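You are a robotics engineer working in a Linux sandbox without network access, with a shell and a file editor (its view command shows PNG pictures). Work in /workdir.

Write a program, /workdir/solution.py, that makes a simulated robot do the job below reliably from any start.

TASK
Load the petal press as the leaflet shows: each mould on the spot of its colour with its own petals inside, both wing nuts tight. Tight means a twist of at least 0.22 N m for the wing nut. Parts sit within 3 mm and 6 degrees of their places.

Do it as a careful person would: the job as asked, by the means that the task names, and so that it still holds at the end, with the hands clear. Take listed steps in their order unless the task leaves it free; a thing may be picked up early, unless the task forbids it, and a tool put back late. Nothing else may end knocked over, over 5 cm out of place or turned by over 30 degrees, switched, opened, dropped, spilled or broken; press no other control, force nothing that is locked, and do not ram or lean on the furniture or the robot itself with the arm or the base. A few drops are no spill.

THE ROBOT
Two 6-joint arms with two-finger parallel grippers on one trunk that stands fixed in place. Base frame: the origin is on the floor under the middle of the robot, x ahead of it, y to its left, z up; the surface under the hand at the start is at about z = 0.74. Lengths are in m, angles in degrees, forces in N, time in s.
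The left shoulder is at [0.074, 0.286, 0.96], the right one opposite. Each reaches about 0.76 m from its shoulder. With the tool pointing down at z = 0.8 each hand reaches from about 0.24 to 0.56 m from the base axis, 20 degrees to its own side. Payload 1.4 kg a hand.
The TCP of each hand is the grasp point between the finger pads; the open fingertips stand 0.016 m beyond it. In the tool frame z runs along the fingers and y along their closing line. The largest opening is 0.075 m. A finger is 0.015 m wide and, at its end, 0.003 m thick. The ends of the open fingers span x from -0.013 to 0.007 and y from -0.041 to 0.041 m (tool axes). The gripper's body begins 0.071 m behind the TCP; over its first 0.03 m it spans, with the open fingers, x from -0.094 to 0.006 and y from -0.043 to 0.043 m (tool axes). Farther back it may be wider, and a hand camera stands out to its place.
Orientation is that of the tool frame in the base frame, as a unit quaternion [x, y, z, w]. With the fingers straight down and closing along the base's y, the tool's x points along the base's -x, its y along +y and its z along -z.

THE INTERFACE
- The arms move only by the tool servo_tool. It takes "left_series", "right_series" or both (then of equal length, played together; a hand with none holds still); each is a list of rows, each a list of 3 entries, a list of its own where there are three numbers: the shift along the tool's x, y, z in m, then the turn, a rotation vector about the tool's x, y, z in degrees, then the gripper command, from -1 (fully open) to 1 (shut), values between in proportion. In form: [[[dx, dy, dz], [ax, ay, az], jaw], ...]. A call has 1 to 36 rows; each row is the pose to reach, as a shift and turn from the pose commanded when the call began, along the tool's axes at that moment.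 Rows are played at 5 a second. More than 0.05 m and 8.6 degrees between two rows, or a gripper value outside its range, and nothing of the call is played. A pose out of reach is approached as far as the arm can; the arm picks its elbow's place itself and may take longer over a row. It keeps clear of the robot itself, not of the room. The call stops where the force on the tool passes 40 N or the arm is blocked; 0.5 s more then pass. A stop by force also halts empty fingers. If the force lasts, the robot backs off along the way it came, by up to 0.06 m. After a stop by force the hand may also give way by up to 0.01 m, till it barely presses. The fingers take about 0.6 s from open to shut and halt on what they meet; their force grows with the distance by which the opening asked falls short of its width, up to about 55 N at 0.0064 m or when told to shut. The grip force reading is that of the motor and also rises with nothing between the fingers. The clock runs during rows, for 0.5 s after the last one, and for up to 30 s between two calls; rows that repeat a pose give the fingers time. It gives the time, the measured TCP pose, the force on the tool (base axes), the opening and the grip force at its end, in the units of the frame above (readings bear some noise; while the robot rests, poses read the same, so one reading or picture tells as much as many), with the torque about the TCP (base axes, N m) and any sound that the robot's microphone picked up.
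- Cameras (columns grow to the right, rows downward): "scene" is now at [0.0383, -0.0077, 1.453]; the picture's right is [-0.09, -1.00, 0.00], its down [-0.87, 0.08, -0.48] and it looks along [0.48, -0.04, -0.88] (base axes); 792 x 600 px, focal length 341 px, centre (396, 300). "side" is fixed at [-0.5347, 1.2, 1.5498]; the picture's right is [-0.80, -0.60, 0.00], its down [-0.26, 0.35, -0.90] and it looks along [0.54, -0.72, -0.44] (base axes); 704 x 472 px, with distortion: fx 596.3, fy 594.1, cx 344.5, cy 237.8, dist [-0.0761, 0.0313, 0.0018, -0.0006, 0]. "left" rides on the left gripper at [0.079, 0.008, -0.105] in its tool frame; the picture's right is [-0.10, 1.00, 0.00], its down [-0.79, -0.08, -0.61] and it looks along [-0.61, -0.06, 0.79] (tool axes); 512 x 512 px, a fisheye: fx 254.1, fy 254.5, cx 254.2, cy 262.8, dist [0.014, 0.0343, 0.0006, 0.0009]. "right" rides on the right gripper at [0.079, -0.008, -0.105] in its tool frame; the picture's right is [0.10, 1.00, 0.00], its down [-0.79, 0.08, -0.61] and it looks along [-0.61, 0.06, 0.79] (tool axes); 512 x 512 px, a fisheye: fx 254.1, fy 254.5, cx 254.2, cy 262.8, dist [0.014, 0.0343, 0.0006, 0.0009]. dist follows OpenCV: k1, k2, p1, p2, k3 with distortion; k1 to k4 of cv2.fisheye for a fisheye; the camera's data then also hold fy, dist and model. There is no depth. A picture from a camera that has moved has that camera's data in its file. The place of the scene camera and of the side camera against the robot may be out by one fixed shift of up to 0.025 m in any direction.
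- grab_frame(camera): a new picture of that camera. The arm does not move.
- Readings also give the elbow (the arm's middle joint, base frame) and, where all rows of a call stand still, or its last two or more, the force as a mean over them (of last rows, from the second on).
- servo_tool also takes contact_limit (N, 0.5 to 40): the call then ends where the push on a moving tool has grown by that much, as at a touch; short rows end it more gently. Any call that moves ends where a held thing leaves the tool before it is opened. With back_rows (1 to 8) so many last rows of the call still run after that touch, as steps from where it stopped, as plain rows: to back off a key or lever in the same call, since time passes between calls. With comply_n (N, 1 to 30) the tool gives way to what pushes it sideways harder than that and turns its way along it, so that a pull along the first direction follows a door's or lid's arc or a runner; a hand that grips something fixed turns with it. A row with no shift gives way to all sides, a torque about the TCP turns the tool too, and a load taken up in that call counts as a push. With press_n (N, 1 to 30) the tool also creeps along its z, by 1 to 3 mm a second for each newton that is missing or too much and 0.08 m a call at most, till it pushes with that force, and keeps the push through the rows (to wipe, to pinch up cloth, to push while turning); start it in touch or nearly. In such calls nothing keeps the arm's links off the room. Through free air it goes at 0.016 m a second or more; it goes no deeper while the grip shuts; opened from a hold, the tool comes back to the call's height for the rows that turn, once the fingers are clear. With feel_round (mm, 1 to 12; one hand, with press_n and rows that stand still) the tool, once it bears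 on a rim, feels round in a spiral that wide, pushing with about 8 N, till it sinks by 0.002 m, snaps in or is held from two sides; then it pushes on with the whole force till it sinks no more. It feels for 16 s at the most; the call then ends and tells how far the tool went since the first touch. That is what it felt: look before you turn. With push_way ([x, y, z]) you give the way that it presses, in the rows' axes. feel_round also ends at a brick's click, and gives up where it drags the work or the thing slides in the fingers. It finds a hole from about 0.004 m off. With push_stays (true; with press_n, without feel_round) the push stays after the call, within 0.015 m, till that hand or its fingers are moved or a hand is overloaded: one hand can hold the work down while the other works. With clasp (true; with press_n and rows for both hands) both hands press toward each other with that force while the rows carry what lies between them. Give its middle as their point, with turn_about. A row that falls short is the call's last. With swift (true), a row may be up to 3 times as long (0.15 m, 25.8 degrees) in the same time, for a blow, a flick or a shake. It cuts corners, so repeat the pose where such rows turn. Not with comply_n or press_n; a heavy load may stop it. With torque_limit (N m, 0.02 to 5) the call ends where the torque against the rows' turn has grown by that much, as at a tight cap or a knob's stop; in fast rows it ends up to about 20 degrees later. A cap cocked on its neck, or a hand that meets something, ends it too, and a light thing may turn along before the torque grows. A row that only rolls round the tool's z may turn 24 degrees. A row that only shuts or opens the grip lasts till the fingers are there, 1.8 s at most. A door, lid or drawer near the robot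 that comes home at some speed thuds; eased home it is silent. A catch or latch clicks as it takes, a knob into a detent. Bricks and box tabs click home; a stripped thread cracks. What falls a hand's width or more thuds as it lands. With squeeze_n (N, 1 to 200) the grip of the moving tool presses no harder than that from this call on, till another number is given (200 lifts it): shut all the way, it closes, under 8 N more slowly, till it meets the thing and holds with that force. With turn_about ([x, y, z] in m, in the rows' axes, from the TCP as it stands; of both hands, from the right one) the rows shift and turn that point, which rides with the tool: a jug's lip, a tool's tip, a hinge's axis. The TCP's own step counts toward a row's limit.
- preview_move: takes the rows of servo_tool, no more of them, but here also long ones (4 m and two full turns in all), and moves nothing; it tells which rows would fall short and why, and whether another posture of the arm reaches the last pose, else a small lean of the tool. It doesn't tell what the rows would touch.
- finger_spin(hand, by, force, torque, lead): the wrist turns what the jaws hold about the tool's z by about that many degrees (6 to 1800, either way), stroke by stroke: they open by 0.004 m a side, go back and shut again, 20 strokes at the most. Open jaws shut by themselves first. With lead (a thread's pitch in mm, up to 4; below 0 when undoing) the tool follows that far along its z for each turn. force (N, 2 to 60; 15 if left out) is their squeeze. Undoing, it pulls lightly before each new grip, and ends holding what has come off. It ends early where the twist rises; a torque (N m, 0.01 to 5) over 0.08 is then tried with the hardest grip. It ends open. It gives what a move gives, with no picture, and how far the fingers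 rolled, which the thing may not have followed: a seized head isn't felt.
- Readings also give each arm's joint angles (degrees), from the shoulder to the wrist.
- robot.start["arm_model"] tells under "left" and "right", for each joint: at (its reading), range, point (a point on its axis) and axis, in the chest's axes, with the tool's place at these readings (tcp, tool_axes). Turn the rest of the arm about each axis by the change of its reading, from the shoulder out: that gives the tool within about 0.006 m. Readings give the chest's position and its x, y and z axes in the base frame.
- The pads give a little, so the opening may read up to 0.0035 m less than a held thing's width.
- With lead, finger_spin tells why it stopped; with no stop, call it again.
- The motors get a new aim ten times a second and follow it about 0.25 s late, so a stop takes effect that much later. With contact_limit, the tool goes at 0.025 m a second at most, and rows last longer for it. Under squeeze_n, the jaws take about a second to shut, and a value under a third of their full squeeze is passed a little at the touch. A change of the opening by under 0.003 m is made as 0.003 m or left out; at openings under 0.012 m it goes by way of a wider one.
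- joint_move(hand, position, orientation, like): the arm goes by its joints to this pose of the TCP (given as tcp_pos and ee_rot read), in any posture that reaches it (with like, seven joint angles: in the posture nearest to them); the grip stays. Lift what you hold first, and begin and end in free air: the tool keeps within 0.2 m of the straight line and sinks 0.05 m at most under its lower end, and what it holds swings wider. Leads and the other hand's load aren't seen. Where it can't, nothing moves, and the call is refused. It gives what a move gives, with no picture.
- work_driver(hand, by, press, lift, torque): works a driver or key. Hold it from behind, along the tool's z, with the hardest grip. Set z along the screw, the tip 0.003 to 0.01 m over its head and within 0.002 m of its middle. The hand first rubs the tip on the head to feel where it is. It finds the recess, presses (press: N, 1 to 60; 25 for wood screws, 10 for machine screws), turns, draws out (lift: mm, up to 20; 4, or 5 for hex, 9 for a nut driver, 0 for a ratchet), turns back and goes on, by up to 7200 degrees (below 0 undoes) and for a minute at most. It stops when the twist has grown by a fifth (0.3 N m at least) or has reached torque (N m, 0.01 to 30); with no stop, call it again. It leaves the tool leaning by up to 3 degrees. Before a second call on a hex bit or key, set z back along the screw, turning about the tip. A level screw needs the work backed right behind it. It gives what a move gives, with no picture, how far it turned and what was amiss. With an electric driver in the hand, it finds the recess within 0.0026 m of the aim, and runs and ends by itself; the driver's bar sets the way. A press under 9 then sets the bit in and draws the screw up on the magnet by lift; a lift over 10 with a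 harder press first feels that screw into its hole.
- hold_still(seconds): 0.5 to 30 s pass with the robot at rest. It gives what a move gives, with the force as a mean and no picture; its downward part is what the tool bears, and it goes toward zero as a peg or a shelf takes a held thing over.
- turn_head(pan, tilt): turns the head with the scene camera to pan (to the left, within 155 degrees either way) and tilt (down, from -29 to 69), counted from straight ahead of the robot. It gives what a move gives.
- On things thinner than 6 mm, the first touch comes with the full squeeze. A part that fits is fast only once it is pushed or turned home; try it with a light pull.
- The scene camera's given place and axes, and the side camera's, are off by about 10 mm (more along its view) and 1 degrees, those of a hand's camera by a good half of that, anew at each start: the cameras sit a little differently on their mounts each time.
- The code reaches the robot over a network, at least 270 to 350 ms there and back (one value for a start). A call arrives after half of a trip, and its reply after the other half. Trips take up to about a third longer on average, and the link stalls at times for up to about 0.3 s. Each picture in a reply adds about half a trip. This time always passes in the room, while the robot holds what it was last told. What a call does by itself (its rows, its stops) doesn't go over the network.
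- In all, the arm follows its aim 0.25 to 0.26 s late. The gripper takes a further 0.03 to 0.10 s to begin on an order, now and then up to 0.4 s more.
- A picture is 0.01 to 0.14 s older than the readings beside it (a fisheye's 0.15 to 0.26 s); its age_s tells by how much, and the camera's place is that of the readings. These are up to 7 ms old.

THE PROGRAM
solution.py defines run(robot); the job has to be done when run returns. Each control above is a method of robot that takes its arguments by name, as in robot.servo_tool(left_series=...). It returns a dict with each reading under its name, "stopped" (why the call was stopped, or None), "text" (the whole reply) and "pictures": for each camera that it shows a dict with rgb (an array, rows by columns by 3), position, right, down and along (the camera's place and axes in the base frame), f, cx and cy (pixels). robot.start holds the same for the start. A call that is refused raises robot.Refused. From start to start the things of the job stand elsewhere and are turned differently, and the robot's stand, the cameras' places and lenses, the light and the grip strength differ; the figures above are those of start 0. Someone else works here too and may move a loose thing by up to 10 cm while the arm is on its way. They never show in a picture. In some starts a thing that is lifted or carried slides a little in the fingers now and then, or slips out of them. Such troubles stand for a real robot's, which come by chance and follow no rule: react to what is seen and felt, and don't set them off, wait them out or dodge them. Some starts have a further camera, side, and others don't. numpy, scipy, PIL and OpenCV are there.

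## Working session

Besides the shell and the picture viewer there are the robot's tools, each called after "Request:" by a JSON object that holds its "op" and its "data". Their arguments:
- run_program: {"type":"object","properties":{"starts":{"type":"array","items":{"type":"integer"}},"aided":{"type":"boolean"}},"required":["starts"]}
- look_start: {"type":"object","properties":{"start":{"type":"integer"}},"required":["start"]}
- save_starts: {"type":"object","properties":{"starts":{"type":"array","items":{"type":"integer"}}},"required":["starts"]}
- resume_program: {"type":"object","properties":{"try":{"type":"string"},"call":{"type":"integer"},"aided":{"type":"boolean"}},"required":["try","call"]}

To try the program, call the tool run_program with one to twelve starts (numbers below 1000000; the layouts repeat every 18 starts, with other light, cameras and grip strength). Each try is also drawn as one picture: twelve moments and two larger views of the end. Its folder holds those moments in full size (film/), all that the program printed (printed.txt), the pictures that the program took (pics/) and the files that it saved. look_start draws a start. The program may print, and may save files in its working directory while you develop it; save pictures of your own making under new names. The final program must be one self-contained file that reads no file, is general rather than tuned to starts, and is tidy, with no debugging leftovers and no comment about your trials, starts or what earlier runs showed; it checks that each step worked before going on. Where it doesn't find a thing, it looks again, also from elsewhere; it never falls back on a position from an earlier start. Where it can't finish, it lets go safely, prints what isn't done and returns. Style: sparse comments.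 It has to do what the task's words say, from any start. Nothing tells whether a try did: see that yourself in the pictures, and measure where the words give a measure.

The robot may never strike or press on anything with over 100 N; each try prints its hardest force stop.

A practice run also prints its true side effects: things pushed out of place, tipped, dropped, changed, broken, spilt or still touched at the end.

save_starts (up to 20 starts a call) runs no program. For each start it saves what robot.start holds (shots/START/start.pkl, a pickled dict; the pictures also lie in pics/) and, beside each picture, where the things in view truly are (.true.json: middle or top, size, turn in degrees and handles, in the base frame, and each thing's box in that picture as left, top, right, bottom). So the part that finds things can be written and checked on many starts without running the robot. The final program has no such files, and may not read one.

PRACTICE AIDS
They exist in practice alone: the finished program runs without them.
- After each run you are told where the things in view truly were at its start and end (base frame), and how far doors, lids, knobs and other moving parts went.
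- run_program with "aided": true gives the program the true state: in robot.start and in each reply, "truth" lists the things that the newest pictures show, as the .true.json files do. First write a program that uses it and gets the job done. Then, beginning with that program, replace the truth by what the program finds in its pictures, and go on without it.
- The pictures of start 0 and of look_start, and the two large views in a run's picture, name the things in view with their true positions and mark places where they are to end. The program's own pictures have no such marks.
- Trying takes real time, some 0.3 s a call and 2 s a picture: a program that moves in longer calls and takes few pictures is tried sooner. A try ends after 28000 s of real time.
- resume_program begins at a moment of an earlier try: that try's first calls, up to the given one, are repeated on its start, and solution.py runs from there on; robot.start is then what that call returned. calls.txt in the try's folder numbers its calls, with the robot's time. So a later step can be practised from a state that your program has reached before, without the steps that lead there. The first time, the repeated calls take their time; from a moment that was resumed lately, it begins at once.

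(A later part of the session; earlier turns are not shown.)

```bash
cd /workdir && ls && wc -l src/*.py && cat build.sh && cat src/kin.py src/cam.py src/shape.py
```

```text
a.png
an1.py
an10.py
an11.py
an2.py
an3.py
an4.py
an5.py
an6.py
an7.py
an8.py
an9.py
b.png
build.sh
c.png
dev.py
kinerr.pkl
lay.py
m1.png
mont.py
mounts.pkl
off.py
par.pkl
par0.pkl
parA.pkl
pics
res.pkl
res0.pkl
resA.pkl
runs
shots
solution.py
src
start0
sumstarts.py
t1.py
t2.py
t3.py
t4.py
  140 src/arm.py
  149 src/bench.py
   38 src/cam.py
    2 src/devhead.py
   32 src/devtail.py
  154 src/find.py
  263 src/job.py
  146 src/kin.py
  105 src/parts.py
  165 src/plan.py
   45 src/probe1.py
   66 src/probe2.py
   34 src/probe3.py
   45 src/probe4.py
   96 src/shape.py
   19 src/snap.py
  199 src/view.py
  139 src/world.py
 1837 total
#!/bin/bash
cd /workdir/src
M="kin.py cam.py shape.py view.py parts.py world.py find.py arm.py bench.py plan.py job.py"
cat devhead.py $M snap.py devtail.py "$@" > ../solution.py
python -c "import ast;ast.parse(open('/workdir/solution.py').read())"
import math

import cv2
import numpy as np
from scipy.spatial import ConvexHull
from scipy.spatial.transform import Rotation

MM = 0.001
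DEG = math.pi / 180
TABLE = 0.74
UP = np.array([0.0, 0.0, 1.0])
DOWN = np.diag([-1.0, 1.0, -1.0])


# ---------------------------------------------------------------- geometry

def rot(v):
    return cv2.Rodrigues(np.array(v, float).reshape(3))[0]


def rotvec(R):
    return Rotation.from_matrix(R).as_rotvec()


def rot_axis(k, a):
    a = np.asarray(a, float)
    R = np.zeros(a.shape + (3, 3))
    i, j = (k + 1) % 3, (k + 2) % 3
    R[..., k, k] = 1
    R[..., i, i] = R[..., j, j] = np.cos(a)
    R[..., j, i] = np.sin(a)
    R[..., i, j] = -R[..., j, i]
    return R


def pose(R=np.eye(3), p=(0, 0, 0)):
    p = np.asarray(p, float)
    T = np.zeros(np.broadcast_shapes(R.shape[:-2], p.shape[:-1]) + (4, 4))
    T[..., :3, :3], T[..., :3, 3], T[..., 3, 3] = R, p, 1
    return T


def flat(x, y, z, yaw=0.0):
    return pose(rot_axis(2, yaw), (x, y, z))


def inv(T):
    R = np.swapaxes(T[..., :3, :3], -1, -2)
    return pose(R, -(R @ T[..., :3, 3:])[..., 0])


def apply(T, P):
    return np.asarray(P, float) @ T[:3, :3].T + T[:3, 3]


def shifted(T, d):
    T = T.copy()
    T[..., :3, 3] += d
    return T


def yaw_of(T):
    return math.atan2(T[1, 0] - T[0, 1], T[0, 0] + T[1, 1])


def tilt_of(T):
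    return math.acos(np.clip(T[2, 2], -1, 1))


def wrap(a, period=2 * math.pi):
    return (a + period / 2) % period - period / 2


def norm(v):
    return np.linalg.norm(v, axis=-1)


def unit(v):
    return v / np.maximum(norm(v), 1e-12)[..., None]


def twist(x):
    return pose(rot(x[3:6]), x[:3])


def untwist(T):
    return np.r_[T[:3, 3], rotvec(T[:3, :3])]


class Chain:
    """Closed-form kinematics; the left arm's readings are mirrored onto the right arm's convention."""
    HUB, UPPER, FORE, CRANK, WRIST = 0.02, 0.264, 0.245, 0.06, 0.074
    HAND = np.array([0.044, 0.0, 0.1663])
    ALIGN = np.array([[0, 0, 1.0], [0, 1, 0], [-1, 0, 0]])
    LOW = np.radians([-140, -88, 27, -88, -88, -118])
    HIGH = np.radians([140, 118, 175, 88, 88, 118])

    def __init__(self, side):
        self.side = side
        self.root = np.array([0.06, 0.3 * side, 0.96])

    def joints(self, reading):
        q = np.radians(np.array(reading)[[0, 1, 3, 4, 5, 6]] - [0, 0, 0, 0, 90, 0])
        return q * [-self.side, 1, 1, 1, -self.side, -self.side]

    def frames(self, q):
        A = rot_axis(2, q[0])
        B = A @ rot_axis(1, q[1] + q[2] - math.pi / 2)
        C = B @ rot_axis(1, q[3])
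        R = C @ rot_axis(2, -q[4]) @ rot_axis(0, q[5]) @ self.ALIGN
        shoulder = self.root + self.HUB * A[:, 0]
        elbow = shoulder + self.UPPER * (A[:, 0] * math.sin(q[1]) + UP * math.cos(q[1]))
        pitch = elbow + B @ (self.FORE, 0, self.CRANK)
        wrist = pitch + self.WRIST * C[:, 0]
        points = np.array([self.root, shoulder, elbow, pitch, wrist, wrist])
        axes = np.array([UP, A[:, 1], A[:, 1], A[:, 1], -C[:, 2], R[:, 2]])
        return pose(R, wrist + R @ self.HAND), points, axes

    def fk(self, q):
        return self.frames(q)[0]

    def jacobian(self, q):
        T, points, axes = self.frames(q)
        return np.c_[np.cross(axes, T[:3, 3] - points), axes].T

    def ik(self, T):
        """Joint angles for tool poses, and the least margin to a limit (below 0: out of reach)."""
        R = T[..., :3, :3]
        w = T[..., :3, 3] - R @ self.HAND - self.root
        swing = np.arctan2(w[..., 1], w[..., 0])
        M = rot_axis(2, -swing) @ R @ self.ALIGN.T
        pitch = np.arctan2(-M[..., 2, 0], M[..., 0, 0])
        sway = -np.arcsin(np.clip(M[..., 1, 0], -1, 1))
        roll = np.arctan2(-M[..., 1, 2], M[..., 1, 1])
        r = np.hypot(w[..., 0], w[..., 1]) - self.HUB - self.WRIST * np.cos(pitch)
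        h = w[..., 2] + self.WRIST * np.sin(pitch)
        fore = math.hypot(self.FORE, self.CRANK)
        c = (r * r + h * h - self.UPPER ** 2 - fore ** 2) / (2 * self.UPPER * fore)
        bend = np.arccos(np.clip(c, -1, 1))
        lift = np.arctan2(r, h) - np.arctan2(fore * np.sin(bend), self.UPPER + fore * np.cos(bend))
        elbow = bend + math.atan2(self.CRANK, self.FORE)
        q = np.stack([swing, lift, elbow, pitch - lift - elbow + math.pi / 2, sway, roll], -1)
        return q, self.margin(q)

    def margin(self, q):
        return np.minimum(q - self.LOW, self.HIGH - q).min(-1)


class Lens:
    def __init__(self, picture):
        self.f = np.array([picture["f"], picture.get("fy", picture["f"])])
        self.c = np.array([picture["cx"], picture["cy"]]) - 0.5
        self.k = np.array(picture["dist"]) if picture.get("model") == "fisheye" else None
        self.size = np.array(picture["rgb"].shape[1::-1])

    def bent(self, t):
        s = t * t
        return t * (1 + s * (self.k[0] + s * (self.k[1] + s * (self.k[2] + s * self.k[3]))))

    def project(self, P):
        if self.k is None:
            return P[..., :2] / np.maximum(P[..., 2:], 1e-3) * self.f + self.c
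        r = np.sqrt(P[..., 0] ** 2 + P[..., 1] ** 2) + 1e-9
        return P[..., :2] * (self.bent(np.arctan2(r, P[..., 2])) / r)[..., None] * self.f + self.c

    def rays(self, uv):
        xy = (np.asarray(uv, float) - self.c) / self.f
        r = norm(xy)[..., None] + 1e-9
        grid = np.linspace(0, 1.6, 400)
        t = np.arctan(r) if self.k is None else np.interp(r, self.bent(grid), grid)
        return np.concatenate([xy / r * np.sin(t), np.cos(t)], -1)

    def slopes(self, P):
        uv = self.project(P)
        return uv, np.stack([(self.project(P + 1e-6 * e) - uv) * 1e6 for e in np.eye(3)], -1)

    def shows(self, uv, border=4):
        inside = ((uv > border) & (uv < self.size - 1 - border)).all(-1)
        return inside if self.k is None else inside & (norm((uv - self.c) / self.f) < 1.10)


def camera_pose(picture):
    u, _, vt = np.linalg.svd(np.array([picture["right"], picture["down"], picture["along"]]).T)
    return pose(u @ vt, picture["position"])


# ---------------------------------------------------------------- shapes (built in mm, stored in m)

PAINTS = {
    "wood": (195, 162, 110), "beech": (212, 168, 108), "slate": (94, 104, 97), "white": (242, 236, 218),
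    "blue": (84, 122, 172), "teal": (74, 148, 126), "yellow": (232, 190, 62), "orange": (232, 122, 52),
    "pink": (243, 152, 162), "purple": (178, 136, 202), "red": (182, 58, 66), "black": (54, 53, 50),
    "hole": (35, 32, 25), "steel": (175, 170, 158), "brass": (145, 100, 28),
}
PAINT = {name: i for i, name in enumerate(PAINTS)}
COLOURS = np.array(list(PAINTS.values()), np.float32)
SHINY = np.isin(np.arange(len(PAINTS)), [PAINT["steel"], PAINT["brass"]])


def circle(r, x=0.0, y=0.0, n=20):
    a = np.arange(n) * 2 * math.pi / n
    r = r * 2 / (1 + math.cos(math.pi / n))
    return np.c_[x + r * np.cos(a), y + r * np.sin(a)]


def rectangle(x0, x1, y0, y1):
    return np.array([(x0, y0), (x1, y0), (x1, y1), (x0, y1)], float)


def mirrored(half):
    half = np.array(half, float)
    return np.r_[half, half[half[:, 0] > 0][::-1] * (-1, 1)]


def at(outline, z):
    return np.c_[outline, np.full(len(outline), float(z))]


def prism(outline, z0, z1):
    return np.r_[at(outline, z0), at(outline, z1)]


class Shape:
    """Convex solids and printed marks, with samples along every edge that a camera can see."""
    STEP, PLANES = 2.0 * MM, 24

    def __init__(self):
        self.solids, self.rows = [], []

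    def line(self, a, b, sides, paints, smooth):
        n = max(1, round(norm(b - a) / self.STEP))
        for t in (np.arange(n) + 0.5) / n:
            self.rows.append(np.r_[a + t * (b - a), unit(b - a), *sides[0], *sides[1], paints, smooth])

    def solid(self, points, paint, seen=True):
        V = np.array(points, float) * MM
        hull = ConvexHull(V)
        E = hull.equations
        faces = E[np.sort(np.unique(E.round(4) + 0.0, axis=0, return_index=True)[1])]
        self.solids.append((faces, V[hull.vertices], PAINT[paint]))
        for i, near in enumerate(hull.neighbors if seen else ()):
            for k, j in enumerate(near):
                fold = E[i, :3] @ E[j, :3]
                if j > i and fold < 0.9995:
                    a, b = V[np.delete(hull.simplices[i], k)]
                    sides = []
                    for f, g in ((E[i], E[j]), (E[j], E[i])):
                        inward = unit(f[:3] * fold - g[:3])
                        span = ((V[abs(V @ f[:3] + f[3]) < 1e-6] - a) @ inward).max()
                        sides.append((f[:3], inward * span))
                    self.line(a, b, sides, (PAINT[paint],) * 2, fold > 0.85)
        return self

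    def mark(self, outline, z, paint, ground, up=1):
        V = at(outline, z) * MM
        for a, b in zip(V, np.roll(V, -1, 0)):
            inward = np.cross(UP, unit(b - a)) * 10 * MM
            self.line(a, b, [(up * UP, inward), (up * UP, -inward)], (PAINT[paint], PAINT[ground]), False)
        return self

    def done(self):
        size = max(self.PLANES, *(len(s[0]) for s in self.solids))
        self.planes = np.array([np.resize(s[0], (size, 4)) for s in self.solids])
        self.paints = np.array([s[2] for s in self.solids])
        self.centres = np.array([(s[1].min(0) + s[1].max(0)) / 2 for s in self.solids])
        self.radii = np.array([norm(s[1] - c).max() for s, c in zip(self.solids, self.centres)])
        self.corners = np.concatenate([s[1] for s in self.solids])
        self.middle = (self.corners.min(0) + self.corners.max(0)) / 2
        self.radius = norm(self.corners - self.middle).max()
        rows = np.array(self.rows).reshape(-1, 21)
        keep = np.ones(len(rows), bool)
        for n, s in ((rows[:, 6:9], rows[:, 9:12]), (rows[:, 12:15], rows[:, 15:18])):
            keep &= self.gap(rows[:, :3] + 0.1 * MM * (n + unit(s))) > 0
        self.rows = rows[keep]
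        self.rank = np.arange(len(self.rows)) * 0.618034 % 1
        return self

    def gap(self, P):
        """A lower bound on the distance of points from the shape, negative inside it."""
        return np.min([(P @ s[0][:, :3].T + s[0][:, 3]).max(-1) for s in self.solids], 0)
```

```bash
cd /workdir && cat src/view.py src/parts.py
```

```text
def shade(normal):
    return 0.62 + 0.38 * np.clip(normal[:, 2:], -0.3, 1)


def sample(image, uv):
    flat_uv = np.ascontiguousarray(uv, np.float32).reshape(len(uv), -1, 2)
    out = cv2.remap(image, flat_uv, None, cv2.INTER_LINEAR, borderMode=cv2.BORDER_REPLICATE)
    return out.reshape(uv.shape[:-1] + image.shape[2:])


def cast(eye, points, things):
    """First solid on each ray from the eye: its range as a share of the point's, its paint and its normal."""
    d = points - eye
    n = len(d)
    reach, paint, normal = np.full(n, np.inf), np.full(n, PAINT["wood"]), np.tile(UP, (n, 1))
    centres = np.concatenate([apply(T, s.centres) for s, T in things]) - eye
    radii = np.concatenate([s.radii for s, _ in things])
    along = unit(d) @ centres.T
    ray, solid = np.nonzero(((centres ** 2).sum(1) - along ** 2 < radii ** 2) & (along > -radii))
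    if not len(ray):
        return reach, paint, normal
    N = np.concatenate([s.planes[..., :3] @ T[:3, :3].T for s, T in things]).astype(np.float32)
    height = np.concatenate([s.planes @ np.r_[apply(inv(T), eye), 1] for s, T in things]).astype(np.float32)
    rate = (N[solid] @ d[ray, :, None].astype(np.float32))[..., 0] + np.float32(1e-12)
    t = -height[solid] / rate
    enter = np.where(rate < 0, t, 0)
    face, first = enter.argmax(1), enter.max(1)
    hits = np.nonzero((first > 0) & (first < np.where(rate > 0, t, np.inf).min(1)))[0]
    hits = hits[np.argsort(-first[hits])]
    reach[ray[hits]] = first[hits]
    paint[ray[hits]] = np.concatenate([s.paints for s, _ in things])[solid[hits]]
    normal[ray[hits]] = N[solid[hits], face[hits]]
    return reach, paint, normal


class Edges:
    """Visible edge samples: owner, place and direction on the owner, and a filter matched to the colour step."""

    def __init__(self, **fields):
        self.__dict__.update(fields)

    def __len__(self):
        return len(self.owner)

    def __getitem__(self, keep):
        return Edges(**{k: v[keep] for k, v in self.__dict__.items()})


class View:
    def __init__(self, picture):
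        self.lens = Lens(picture)
        self.pose = camera_pose(picture)
        self.image = cv2.GaussianBlur(picture["rgb"].astype(np.float32), (0, 0), 0.6)
        self.balance()

    def balance(self):
        """Scales the colours so that the table top has its standard colour."""
        w, h = self.lens.size
        uv = np.stack(np.meshgrid(np.arange(4, w, 6), np.arange(4, h, 6)), -1).reshape(-1, 2)
        c = self.image[uv[:, 1], uv[:, 0]] + 1
        P = self.on_plane(uv, TABLE)
        rg, gb = np.log(c[:, 0] / c[:, 1]), np.log(c[:, 1] / c[:, 2])
        wood = (c[:, 0] > 80) & (rg > 0.04) & (rg < 0.4) & (gb > 0.18) & (gb < 0.75)
        wood &= (abs(P[:, 0] - 0.45) < 0.25) & (abs(P[:, 1]) < 0.8)
        if wood.sum() > 30:
            self.image *= COLOURS[PAINT["wood"]] / np.median(c[wood], 0)

    def pixels(self, P):
        return self.lens.project(apply(inv(self.pose), P))

    def on_plane(self, uv, z):
        d = self.lens.rays(uv) @ self.pose[:3, :3].T
        return self.pose[:3, 3] + d * (z - self.pose[2, 3]) / np.minimum(d[..., 2:], -1e-3)

    def edges(self, things, others=(), spacing=4.0):
        eye = self.pose[:3, 3]
        parts = []
        for i, (shape, T) in enumerate(things):
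            rows = shape.rows
            sight = apply(inv(T), eye) - rows[:, :3]
            scale = self.lens.f[0] / norm(sight)
            sight = unit(sight)
            one, two = (rows[:, 6:9] * sight).sum(1) > 0, (rows[:, 12:15] * sight).sum(1) > 0
            across = np.cross(rows[:, 3:6], sight)
            dense = shape.STEP * scale * norm(across) / spacing
            keep = np.where(rows[:, 20] > 0, one ^ two, one | two) & (shape.rank < dense)
            rows, one, two = rows[keep], one[keep], two[keep]
            across = unit(across[keep]) * scale[keep, None]
            rows[~one, 6:20] = rows[~one][:, [*range(12, 18), *range(6, 12), 19, 18]]
            width, width2 = (rows[:, 9:12] * across).sum(1), (rows[:, 15:18] * across).sum(1)
            both = one & two
            thin = np.where(both, np.minimum(abs(width), abs(width2)), abs(width)) < 2.5
            thin &= rows[:, 20] == 0
            D = rows[:, 3:6] * np.sign(width)[:, None]
            N1, N2 = rows[:, 6:9] @ T[:3, :3].T, rows[:, 12:15] @ T[:3, :3].T
            part = np.c_[np.full(len(rows), i), rows[:, :3], D, apply(T, rows[:, :3]), N1, N2, rows[:, 18:20],
                         both, thin]
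            parts.append(part[~(both & thin)])
        A = np.concatenate(parts)
        A = A[self.lens.shows(self.pixels(A[:, 7:10])) & (A[:, 9] > TABLE - 3 * MM)]
        P, N1, N2, both = A[:, 7:10], A[:, 10:13], A[:, 13:16], A[:, 18] > 0
        reach, behind, normal = cast(eye, P + 0.3 * MM * unit(N1 + N2), [*things, *others])
        inner, outer = A[:, 16].astype(int), np.where(both, A[:, 17], behind).astype(int)
        a, b = COLOURS[inner] * shade(N1), COLOURS[outer] * shade(np.where(both[:, None], N2, normal))
        spread = 900 * np.eye(3) + 0.04 * (a[:, :, None] * a[:, None] + b[:, :, None] * b[:, None])
        match = np.linalg.solve(spread, (b - a)[..., None])[..., 0]
        match /= np.maximum((match * (b - a)).sum(1), 1e-9)[:, None]
        shiny = SHINY[inner] | SHINY[outer]
        foot = ~both & (N2[:, 2] < -0.7) & ((P[:, 2] < TABLE + 2 * MM) | (reach < 1.02))
        weight = np.where(A[:, 19] > 0, 0.4, 1) * np.where(foot, 0.4, 1) * np.where(inner == outer, 0.6, 1)
        light, dark = a.sum(1) ** 2, b.sum(1) ** 2
        found = Edges(glare=0.25 * (light - dark) / (light + dark) * ~shiny,
                      owner=A[:, 0].astype(int), P=A[:, 1:4], D=A[:, 4:7], match=match.astype(np.float32),
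                      shiny=shiny, weight=weight, inner=inner, outer=outer)
        return found[(reach > 1) & (shiny | (norm(b - a) > 25))]

    def place(self, edges, poses):
        """World points, pixels, image normals, and the shift along each normal per unit of world shift."""
        T = np.asarray(poses)[edges.owner]
        P = np.einsum("nij,nj->ni", T[:, :3, :3], edges.P) + T[:, :3, 3]
        uv, J = self.lens.slopes(apply(inv(self.pose), P))
        J = J @ self.pose[:3, :3].T
        t = unit(np.einsum("nij,nj->ni", J, np.einsum("nij,nj->ni", T[:, :3, :3], edges.D)))
        return P, uv, np.c_[t[:, 1], -t[:, 0]], J

    def response(self, edges, uv, normal, span):
        """How much the picture looks like each expected step, every half pixel along its normal."""
        s = np.arange(-span - 1, span + 1.01, 0.5)
        c = sample(self.image, uv[:, None] + s[None, :, None] * normal[:, None])
        step = c[:, 4:] - c[:, :-4]
        r = 1.5 * (step @ edges.match[:, :, None])[..., 0]
        r[edges.shiny] = norm(step[edges.shiny]) / 70
        return s[2:-2], r

    def peaks(self, edges, uv, normal, span, count=4):
        s, r = self.response(edges, uv, normal, span)
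        a, b, c = r[:, :-4], r[:, 2:-2], r[:, 4:]
        top = (b > r[:, 1:-3]) & (b >= r[:, 3:-1]) & (b > 0.2)
        where = s[2:-2] + np.clip(0.5 * (a - c) / np.minimum(a - 2 * b + c, -1e-6), -0.5, 0.5)
        where -= edges.glare[:, None]
        strength = np.where(top, np.minimum(b, 0.8) / 0.8, 0)
        best = np.argsort(-strength * (1 - 0.3 * abs(where) / span), 1)[:, :count]
        return np.take_along_axis(where, best, 1), np.take_along_axis(strength, best, 1)

    def contrast(self, edges, uv, normal, gap=1.8):
        """How well each sample fits at pixels uv (trials x samples x 2), from 0 to 1."""
        step = sample(self.image, uv + gap * normal) - sample(self.image, uv - gap * normal)
        r = np.einsum("hnc,nc->hn", step, edges.match)
        r[:, edges.shiny] = norm(step[:, edges.shiny]) / 70
        return np.clip(r, 0, 0.8) / 0.8

    def sweep(self, edges, poses, about, trials, gap=1.8):
        """Mean fit for each small trial twist of the things about a point."""
        P, uv, normal, J = self.place(edges, poses)
        G = np.concatenate([J, np.cross((P - about)[:, None], J)], 2).astype(np.float32)
        moved = uv.astype(np.float32) + (trials.astype(np.float32) @ G.reshape(-1, 6).T).reshape(len(trials), -1, 2)
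        return self.contrast(edges, moved, normal.astype(np.float32), gap) @ edges.weight / edges.weight.sum()

    def fit(self, edges, model, links, info, x, windows=(3, 2, 1.4, 1, 0.8, 0.7)):
        """Robust edge fit. model(x) gives the camera's and the things' poses, links their twists per unit of x."""
        for stage in (windows[:3], windows[3:]):
            self.pose, poses = model(x)
            P, uv, normal, J = self.place(edges, poses)
            where, strength = self.peaks(edges, uv, normal, 2 * stage[0] + 1)
            g = np.einsum("ni,nij->nj", normal, J)
            G = np.c_[g, np.cross(P - self.pose[:3, 3], g)]
            groups = []
            for i in np.unique(edges.owner):
                B = links[i + 1].copy()
                B[:3] += np.cross(B[3:].T, self.pose[:3, 3] - poses[i][:3, 3]).T
                groups.append((edges.owner == i, B - links[0]))
            moved = np.zeros(len(edges))
            for window in stage:
                like = strength * np.exp(-0.5 * ((where - moved[:, None]) / window) ** 2)
                total = like.sum(1) + 1e-9
                target = (like * where).sum(1) / total
                w = edges.weight * total / (total + 0.25) / max(window, 0.8) ** 2
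                H, b = info.copy(), -info @ x
                for m, B in groups:
                    GW = G[m].T * w[m]
                    H += B.T @ (GW @ G[m]) @ B
                    b += B.T @ (GW @ target[m])
                step = np.linalg.solve(H, b)
                for m, B in groups:
                    moved[m] = G[m] @ (B @ step)
            x = x + step
        self.pose = model(x)[0]
        return x, H, (strength * (abs(where - moved[:, None]) < 1.0)).max(1) > 0.35


def grid(*axes):
    return np.stack(np.meshgrid(*axes, indexing="ij"), -1).reshape(-1, len(axes))


def span(limit, step):
    n = int(math.ceil(limit / step - 0.3))
    return np.arange(-n, n + 1) * step


# ---------------------------------------------------------------- the kit

PAIRS = {"white": "pink", "blue": "red", "teal": "orange", "yellow": "purple"}
PETALS = {
    "pink": mirrored([(2.7, -21), (6.8, -9.5), (10.6, 3.6), (12, 13.6), (9.3, 19.6), (4.5, 21)]),
    "red": mirrored([(2.5, -17.5), (12, -6), (15.5, 4.5), (12.8, 12.5), (5, 17.5)]),
    "orange": mirrored([(2.2, -13.5), (11.5, -4), (17, 5.5), (14.8, 10.5), (6, 13.5)]),
    "purple": mirrored([(3, -21.5), (7, -13), (8.5, -3), (7.3, 6), (4.5, 14.5), (1, 21.5)]),
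}
HOLLOW = {"pink": 0.0, "red": 1.5, "orange": 1.5, "purple": 0.5}
MOULD = mirrored([(22, -27), (22, 18), (13, 27)])
PLATE, RIB, PITCH, STUD, STUD_TOP = 15.4, 5.0, 49.6, 124.2, 84.0
HEIGHT = {"base": PLATE, "lower": 15.5, "petal": 7.0, "lid": 14.0, "sleeve": 34.0, "bar": 14.0, "washer": 6.0,
          "nut": 11.0}


def base_shape():
    s = Shape().solid(prism(rectangle(-145, 145, -41.9, 41.9), 0, PLATE), "slate")
    for k, colour in enumerate(PAIRS):
        x = PITCH * (k - 1.5)
        s.mark(circle(10.9, x, 0, 32), PLATE, colour, "slate").mark(circle(4, x, -37), PLATE, colour, "slate")
        for g in (1, -1):
            s.solid(prism([(x + g * 22.8, 27.7), (x + g * 14.5, 27.7), (x + g * 22.8, 19.4)], PLATE, PLATE + RIB),
                    "slate")
    for x in PITCH * np.arange(-2, 3):
        s.solid(prism(rectangle(x - 2, x + 2, -27.7, 27.7), PLATE, PLATE + RIB), "slate")
    for g in (1, -1):
        s.solid(prism(rectangle(-101.2, 101.2, g * 27.7, g * 31.6), PLATE, PLATE + RIB), "slate")
        s.solid(prism(circle(3.55, g * STUD, 0, 16), PLATE, STUD_TOP), "steel")
    return s.done()


def lower_shape(colour):
    s = Shape().solid(prism(MOULD, 0, HEIGHT["lower"]), colour)
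    for x in (15.5, -15.5):
        s.solid(np.r_[prism(circle(2, x, -19.5, 10), HEIGHT["lower"], 24.2), at(circle(0.6, x, -19.5, 10), 26.4)],
                "steel")
    return s.done()


def lid_shape(colour):
    top, petal = HEIGHT["lid"], PAIRS[colour]
    s = Shape().solid(prism(MOULD, 0, top), colour)
    s.mark(0.6 * (PETALS[petal] + (0, HOLLOW[petal] + 5)), top, petal, colour)
    for x in (15.5, -15.5):
        s.mark(circle(2.4, x, -19.5, 12), top, "hole", colour)
    return s.done()


def petal_shape(colour):
    return Shape().solid(prism(PETALS[colour], 0, HEIGHT["petal"]), colour).done()


def ring_shape(radius, height, paint, bore=4.85):
    return Shape().solid(prism(circle(radius), 0, height), paint).mark(circle(bore), height, "hole", paint)


def bar_shape():
    s = Shape().solid(prism(rectangle(-142.2, 142.2, -16, 16), 0, HEIGHT["bar"]), "beech")
    for x in (STUD, -STUD):
        s.mark(circle(4.85, x), HEIGHT["bar"], "hole", "beech")
    return s.done()


def nut_shape():
    s = ring_shape(8, HEIGHT["nut"], "brass", 4.6)
    wing = [(7.5, 3), (15.5, 7), (18.8, 15), (18.3, 19.5), (15.5, 21.5), (12.5, 19.5), (7.5, 11)]
    for g in (1, -1):
        s.solid([(g * x, y, z) for x, z in wing for y in (-1.8, 1.8)], "brass")
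    return s.done()


def board_shape():
    s = Shape().solid(prism(rectangle(-104, 104, -27, 27), 0, 6), "beech")
    for x in (-78, -26, 26, 78):
        s.solid(prism(rectangle(x - 5, x + 5, -10, 10), 6, 16), "beech", False)
    return s.done()


TIP, FRONT, BACK = 16.0, 6.0, -7.9


def finger_section(depth, side, grow=0.0, count=2):
    inner = np.interp(depth, (0, 26.8, 60, 85), (-0.5, 0.65, 2.8, 2.8)) - grow
    outer = np.interp(depth, (0, 26.8, 60, 85), (1.56, 6.5, 20.4, 34)) + grow
    return [(x, side * y, TIP - depth + grow * (depth == 0)) for y in (inner, outer)
            for x in np.linspace(FRONT + grow, BACK - 0.9 * depth - grow, count)]


def finger_shape(side, grow=0.0):
    s = Shape()
    for a, b in ((0, 26.8), (26.8, 60), (60, 85)):
        s.solid(finger_section(a, side, grow) + finger_section(b, side, grow), "black", b < 85 and not grow)
    r = s.done().rows
    inner, front = (r[:, 7] * side < -0.9) | (r[:, 13] * side < -0.9), r[:, 0] > (FRONT - 0.1) * MM
    keep = (front & ~inner & (r[:, 2] > (TIP - 52) * MM)) | (~front & inner & (r[:, 2] > (TIP - 40) * MM))
    s.rows, s.rank = r[keep], s.rank[keep]
    return s


def palm_shape():
    s = Shape().solid(prism(rectangle(-94, 10, -55, 55), -110, -60), "black", False)
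    return s.solid(prism(circle(36, -44, 0, 12), -230, -100), "black", False).done()
```

```bash
cd /workdir && cat src/world.py src/arm.py
```

```text
# ---------------------------------------------------------------- what is where: one Kalman filter

def lever(link, start, end):
    link = link.copy()
    link[:3] += np.cross(link[3:].T, end - start).T
    return link


def sigmas(xy, z, tilt, yaw):
    return np.array([xy * MM, xy * MM, z * MM, tilt * DEG, tilt * DEG, yaw * DEG])


class Body:
    """A rigid thing whose pose is estimated against its parent: the room, the press or a hand."""

    def __init__(self, world, name, kind=None, shape=None, paint=None):
        self.world, self.name, self.kind, self.shape, self.paint = world, name, kind, shape, paint
        self.at = world.claim(self, 6)
        self.parent, self.local = None, np.eye(4)
        self.known = self.sure = False
        self.seen, self.support = 0, 0.0

    def put(self, T, sigma, parent=None):
        self.local = T if parent is None else inv(parent.pose()) @ T
        self.parent, self.known = parent, True
        self.world.reset(self.at, sigma)

    def pose(self, x=None):
        T = self.local if x is None else self.local @ twist(x[self.at])
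        return T if self.parent is None else self.parent.pose(x) @ T

    def link(self):
        T = self.pose()
        if self.parent is None:
            L = np.zeros((6, len(self.world.P)))
        else:
            L = lever(self.parent.link(), self.parent.pose()[:3, 3], T[:3, 3])
        L[:3, self.at[:3]] = L[3:, self.at[3:]] = T[:3, :3]
        return L

    def absorb(self, x):
        self.local = self.local @ twist(x[self.at])

    def missed(self):
        return self.seen >= 12 and self.support < 0.42


class World:
    NOISE = 3.0

    def __init__(self):
        self.nodes, self.P = [], np.zeros((0, 0))

    def claim(self, node, size):
        self.nodes.append(node)
        self.P = np.pad(self.P, (0, size))
        index = np.arange(len(self.P) - size, len(self.P))
        self.reset(index, 1e-5)
        return index

    def reset(self, index, sigma):
        self.fade(index, 0.0, sigma)

    def fade(self, index, keep, sigma):
        self.P[index] *= keep
        self.P[:, index] *= keep
        self.P[index, index] += (1 - keep ** 2) * np.square(sigma)

    def loosen(self, index, sigma):
        self.P[index, index] += np.square(sigma)

    def absorb(self, x, P):
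        for node in self.nodes:
            node.absorb(x)
        self.P = (P + P.T) / 2


class Match:
    """Brings the modelled edges onto one picture; x is the correction of the world found so far."""

    def __init__(self, world, view, camera, bodies, screens=()):
        self.world, self.view, self.camera, self.bodies, self.screens = world, view, camera, bodies, screens
        self.x = np.zeros(len(world.P))
        self.P = world.P.copy()

    def model(self, x, bodies):
        return self.camera.pose(x), [b.pose(x) for b in bodies]

    def edges(self, bodies, spacing):
        self.view.pose = self.camera.pose(self.x)
        others = [(b.shape, b.pose(self.x)) for b in self.bodies if b not in bodies]
        others += [(shape, node.pose(self.x)) for shape, node in self.screens if node not in bodies]
        return self.view.edges([(b.shape, b.pose(self.x)) for b in bodies], others, spacing)

    def search(self, bodies, spacing, least=1.2, rounds=4):
        """Tries a grid along the most uncertain directions, as long as these shift the edges by pixels."""
        for _ in range(rounds):
            edges = self.edges(bodies, spacing)
            if len(edges) < 8:
                return
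            plain = (edges.inner != edges.outer) & ~edges.shiny
            edges = edges[plain] if plain.sum() > 40 else edges
            edges = edges[::len(edges) // 160 + 1]
            eye, poses = self.model(self.x, bodies)
            P, uv, normal, J = self.view.place(edges, poses)
            eye, own = eye[:3, 3], self.camera.link()
            links = np.array([lever(b.link(), T[:3, 3], eye) - own for b, T in zip(bodies, poses)])
            G = (np.concatenate([J, np.cross((P - eye)[:, None], J)], 2) @ links[edges.owner]).reshape(-1, len(self.x))
            root = np.linalg.cholesky(self.P)
            M = G @ root
            size, way = np.linalg.eigh(M.T @ M / len(edges))
            size, way = np.sqrt(size[-3:]), root @ way[:, -3:]
            if size[-1] < least:
                return
            step = max(1.5, (np.prod(6.5 * size + 2) / 2500) ** (1 / 3))
            trials = grid(*[span(3.2, step / s) for s in size])
            moved = (uv + (trials @ (G @ way).T).reshape(len(trials), -1, 2)).astype(np.float32)
            fits = self.view.contrast(edges, moved, normal.astype(np.float32), max(1.8, 0.9 * step))
            score = fits @ edges.weight / edges.weight.sum() - 0.006 * (trials ** 2).sum(1)
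            self.x = self.x + way @ trials[score.argmax()]
            self.P = self.P - way * (size ** 2 / (size ** 2 + (0.65 * step) ** 2)) @ way.T

    def fit(self, bodies, spacing=4.0, windows=(3, 2, 1.4, 1, 0.8, 0.7)):
        """Returns the share of the edge samples that the picture confirms."""
        edges = self.edges(bodies, spacing)
        for b in bodies:
            b.seen, b.support = 0, 0.0
        if len(edges) < 6:
            return 0.0
        links = [node.link() for node in (self.camera, *bodies)]
        self.x, H, good = self.view.fit(edges, lambda x: self.model(x, bodies), links,
                                        np.linalg.inv(self.world.P) * World.NOISE, self.x, windows)
        self.P = np.linalg.inv(H) * World.NOISE
        for i in np.unique(edges.owner):
            mine = edges.owner == i
            bodies[i].seen, bodies[i].support = mine.sum(), np.average(good[mine], weights=edges.weight[mine])
        return np.average(good, weights=edges.weight)


# ---------------------------------------------------------------- the arms

class Trouble(Exception):
    """A step did not work out; the caller looks again and tries anew."""


class Arm:
    """Works in true poses: the differences from the motors' readings are learnt from the hand's pictures."""
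    FRICTION = np.radians([0.22, 0.7, -0.55, 0.65, 0.55, 0.42])
    SHAKE = [a * (-1) ** i for i, a in enumerate(np.linspace(3, 1, 10))] + [0]
    OFFSET, PLAY, TOOL, ROOT, SAG = slice(0, 6), slice(6, 12), slice(12, 18), slice(18, 21), slice(21, 25)
    FINGERS = [(side, finger_shape(side), finger_shape(side, 1.0)) for side in (1, -1)]
    PALM = palm_shape()
    WIDE = 0.075

    def __init__(self, world, robot, name):
        self.world, self.robot, self.name = world, robot, name
        self.chain = Chain(1 if name == "left" else -1)
        self.rest = np.radians([75 * self.chain.side, -5, 110, 75, 0, 0])
        self.at = world.claim(self, 25)
        self.theta = np.zeros(25)
        self.theta[self.TOOL][:3] = (2.1 * MM, 0.2 * MM, -4 * MM)
        world.reset(self.at, np.r_[np.radians([0.7, 0.9, 1.2, 2.4, 1.8, 1.6] + [0.13] * 6), sigmas(0.7, 1.2, 0.4, 0.4),
                                   0.012, 0.005, 0.005, np.radians([0.6, 0.8, 1, 0.4])])
        self.goal = None
        self.bias = np.zeros(6)
        self.opening, self.holding, self.parked = self.WIDE, None, False
        self.camera = Body(world, name + " camera")
        self.fingers = [Body(world, "finger", "finger", shape) for _, shape, _ in self.FINGERS]
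        self.screens = [(f[2], finger) for f, finger in zip(self.FINGERS, self.fingers)] + [(self.PALM, self)]
        self.q = self.chain.joints(robot.start[name + "_joint angles"])
        self.read(robot.start)
        mount = inv(self.chain.fk(self.q)) @ camera_pose(robot.start["pictures"][name])
        self.camera.put(self.pose() @ inv(twist(self.theta[self.TOOL])) @ mount, sigmas(4.5, 4.5, 0.4, 0.4), self)

    def errors(self, q, theta):
        fore = q[..., 1] + q[..., 2]
        load = np.stack([np.sin(q[..., 1]) + 0.75 * np.sin(fore) - 1.1, np.sin(fore) - 0.8,
                         np.sin(fore + q[..., 3]), np.sin(q[..., 4])], -1)
        error = np.zeros_like(q) + theta[self.OFFSET] + theta[self.PLAY]
        error[..., 1:5] += load * theta[self.SAG]
        return error

    def pose(self, x=None, q=None):
        theta = self.theta if x is None else self.theta + x[self.at]
        q = self.q if q is None else q
        return shifted(self.chain.fk(q + self.errors(q, theta)) @ twist(theta[self.TOOL]), theta[self.ROOT])

    def link(self):
        J, R = self.chain.jacobian(self.q + self.errors(self.q, self.theta)), self.pose()[:3, :3]
        own = J @ np.array([self.errors(self.q, e) for e in np.eye(25)]).T
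        own[:, self.TOOL] = np.kron(np.eye(2), R)
        own[:3, self.ROOT] = np.eye(3)
        L = np.zeros((6, len(self.world.P)))
        L[:, self.at] = own
        return L

    def absorb(self, x):
        self.theta += x[self.at]

    def solve(self, T):
        """The readings at which the tool truly has these poses, and their margin to the joints' limits."""
        q = self.chain.ik(shifted(T, -self.theta[self.ROOT]) @ inv(twist(self.theta[self.TOOL])))[0]
        q = q - self.errors(q - self.errors(q, self.theta), self.theta)
        return q, self.chain.margin(q)

    def near(self, T, margin=2 * DEG):
        """Joint angles for a pose, leant and drawn in as little as the arm's reach asks."""
        out = unit((T[:3, 3] - self.chain.root) * (1, 1, 0))
        steps = grid(np.radians(np.arange(-30, 42, 1.5)), np.arange(0, 0.2, 0.01))
        steps = steps[np.argsort(abs(steps[:, 0]) + 12 * steps[:, 1], kind="stable")]
        leans = Rotation.from_rotvec(steps[:, :1] * np.cross(out, UP)).as_matrix()
        q, room = self.solve(pose(leans @ T[:3, :3], T[:3, 3] - steps[:, 1:] * out))
        q[:, 5] = np.clip(q[:, 5], self.chain.LOW[5] + 1.01 * margin, self.chain.HIGH[5] - 1.01 * margin)
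        fits = np.nonzero(self.chain.margin(q) >= margin)[0]
        if not len(fits):
            raise Trouble("out of reach")
        return q[fits[0]]

    def read(self, reply):
        """Fuses the rounded readings of joints, tool and elbow into finer joint angles."""
        self.reply, name = reply, self.name
        q = self.chain.joints(reply[name + "_joint angles"])
        T, points, axes = self.chain.frames(q)
        J, elbow = self.chain.jacobian(q), np.zeros((3, 6))
        elbow[:, :2] = np.cross(axes[:2], points[2] - points[:2]).T
        turn = rotvec(Rotation.from_quat(reply[name + "_ee_rot"]).as_matrix() @ T[:3, :3].T)
        A = np.r_[np.eye(6) / 5, J[:3], J[3:] / 8, elbow / 2]
        b = np.r_[np.zeros(6), reply[name + "_tcp_pos"] - T[:3, 3], turn / 8, (reply[name + "_elbow"] - points[2]) / 2]
        q = q + np.linalg.lstsq(A, b, rcond=None)[0]
        travel, self.q = norm(q - self.q), q
        self.world.fade(self.at[self.PLAY], 0.7 * math.exp(-travel / 0.3), 0.13 * DEG)
        self.world.loosen(self.at[self.ROOT], 0.3 * MM * math.sqrt(travel))
        self.width = reply[name + "_width"]
        for (side, _, _), finger in zip(self.FINGERS, self.fingers):
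            finger.put(self.pose() @ pose(p=(0, side * self.width / 2, 0)), [1e-5, 1e-4, 1e-5, 1e-5, 1e-5, 1e-5], self)

    def anchor(self, q):
        """A move by the joints, after which the commanded pose is known exactly."""
        T = self.chain.fk(q)
        reply = self.robot.joint_move(hand=self.name, position=T[:3, 3].tolist(),
                                      orientation=Rotation.from_matrix(T[:3, :3]).as_quat().tolist())
        self.read(reply)
        self.goal, self.adrift = (self.q, True) if reply["stopped"] else (q, False)

    def play(self, path, pace=0.04, **options):
        """Runs through joint poses; an entry may be a (pose, opening) pair."""
        steps, last = [], self.goal
        for entry in path:
            q, self.opening = entry if isinstance(entry, tuple) else (entry, self.opening)
            for n in range(1, 500):
                qs = np.linspace(last, q, n + 1)
                Ts = np.array([self.chain.fk(v) for v in qs])
                D = inv(Ts[:-1]) @ Ts[1:]
                if norm(D[:, :3, 3]).max() < pace and norm(rotvec(D[:, :3, :3])).max() < 8.3 * DEG:
                    break
            steps += [(v, T, self.opening) for v, T in zip(qs[1:], Ts[1:])]
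            last = q
        self.parked = False
        for k in range(0, len(steps), 36):
            start, rows = inv(self.chain.fk(self.goal)), []
            for _, T, opening in steps[k:k + 36]:
                x = untwist(start @ T)
                rows.append([x[:3].tolist(), np.degrees(x[3:]).tolist(), float(np.clip(1 - 2 * opening / self.WIDE, -1, 1))])
            reply = self.robot.servo_tool(**{self.name + "_series": rows}, **options)
            self.read(reply)
            self.goal = steps[k + len(rows) - 1][0]
            if reply["stopped"]:
                self.goal, self.adrift = self.q, True
                raise Trouble("the %s arm stopped: %s" % (self.name, reply["stopped"]))

    def settle(self, path, end, free=True, shake=True, **options):
        """Ends a move by rocking the joints out of their friction, so that they come to rest where they should."""
        rocking = [end + a * self.FRICTION for a in (self.SHAKE if shake else [0])]
        self.play([q - self.bias for q in path + rocking], **options)
        if free and shake:
            note("rest", np.degrees(self.q - end), (self.pose() - self.pose(q=end))[:3, 3] / MM)
            self.bias += 0.35 * np.clip(self.q - end, -0.5 * DEG, 0.5 * DEG)
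```

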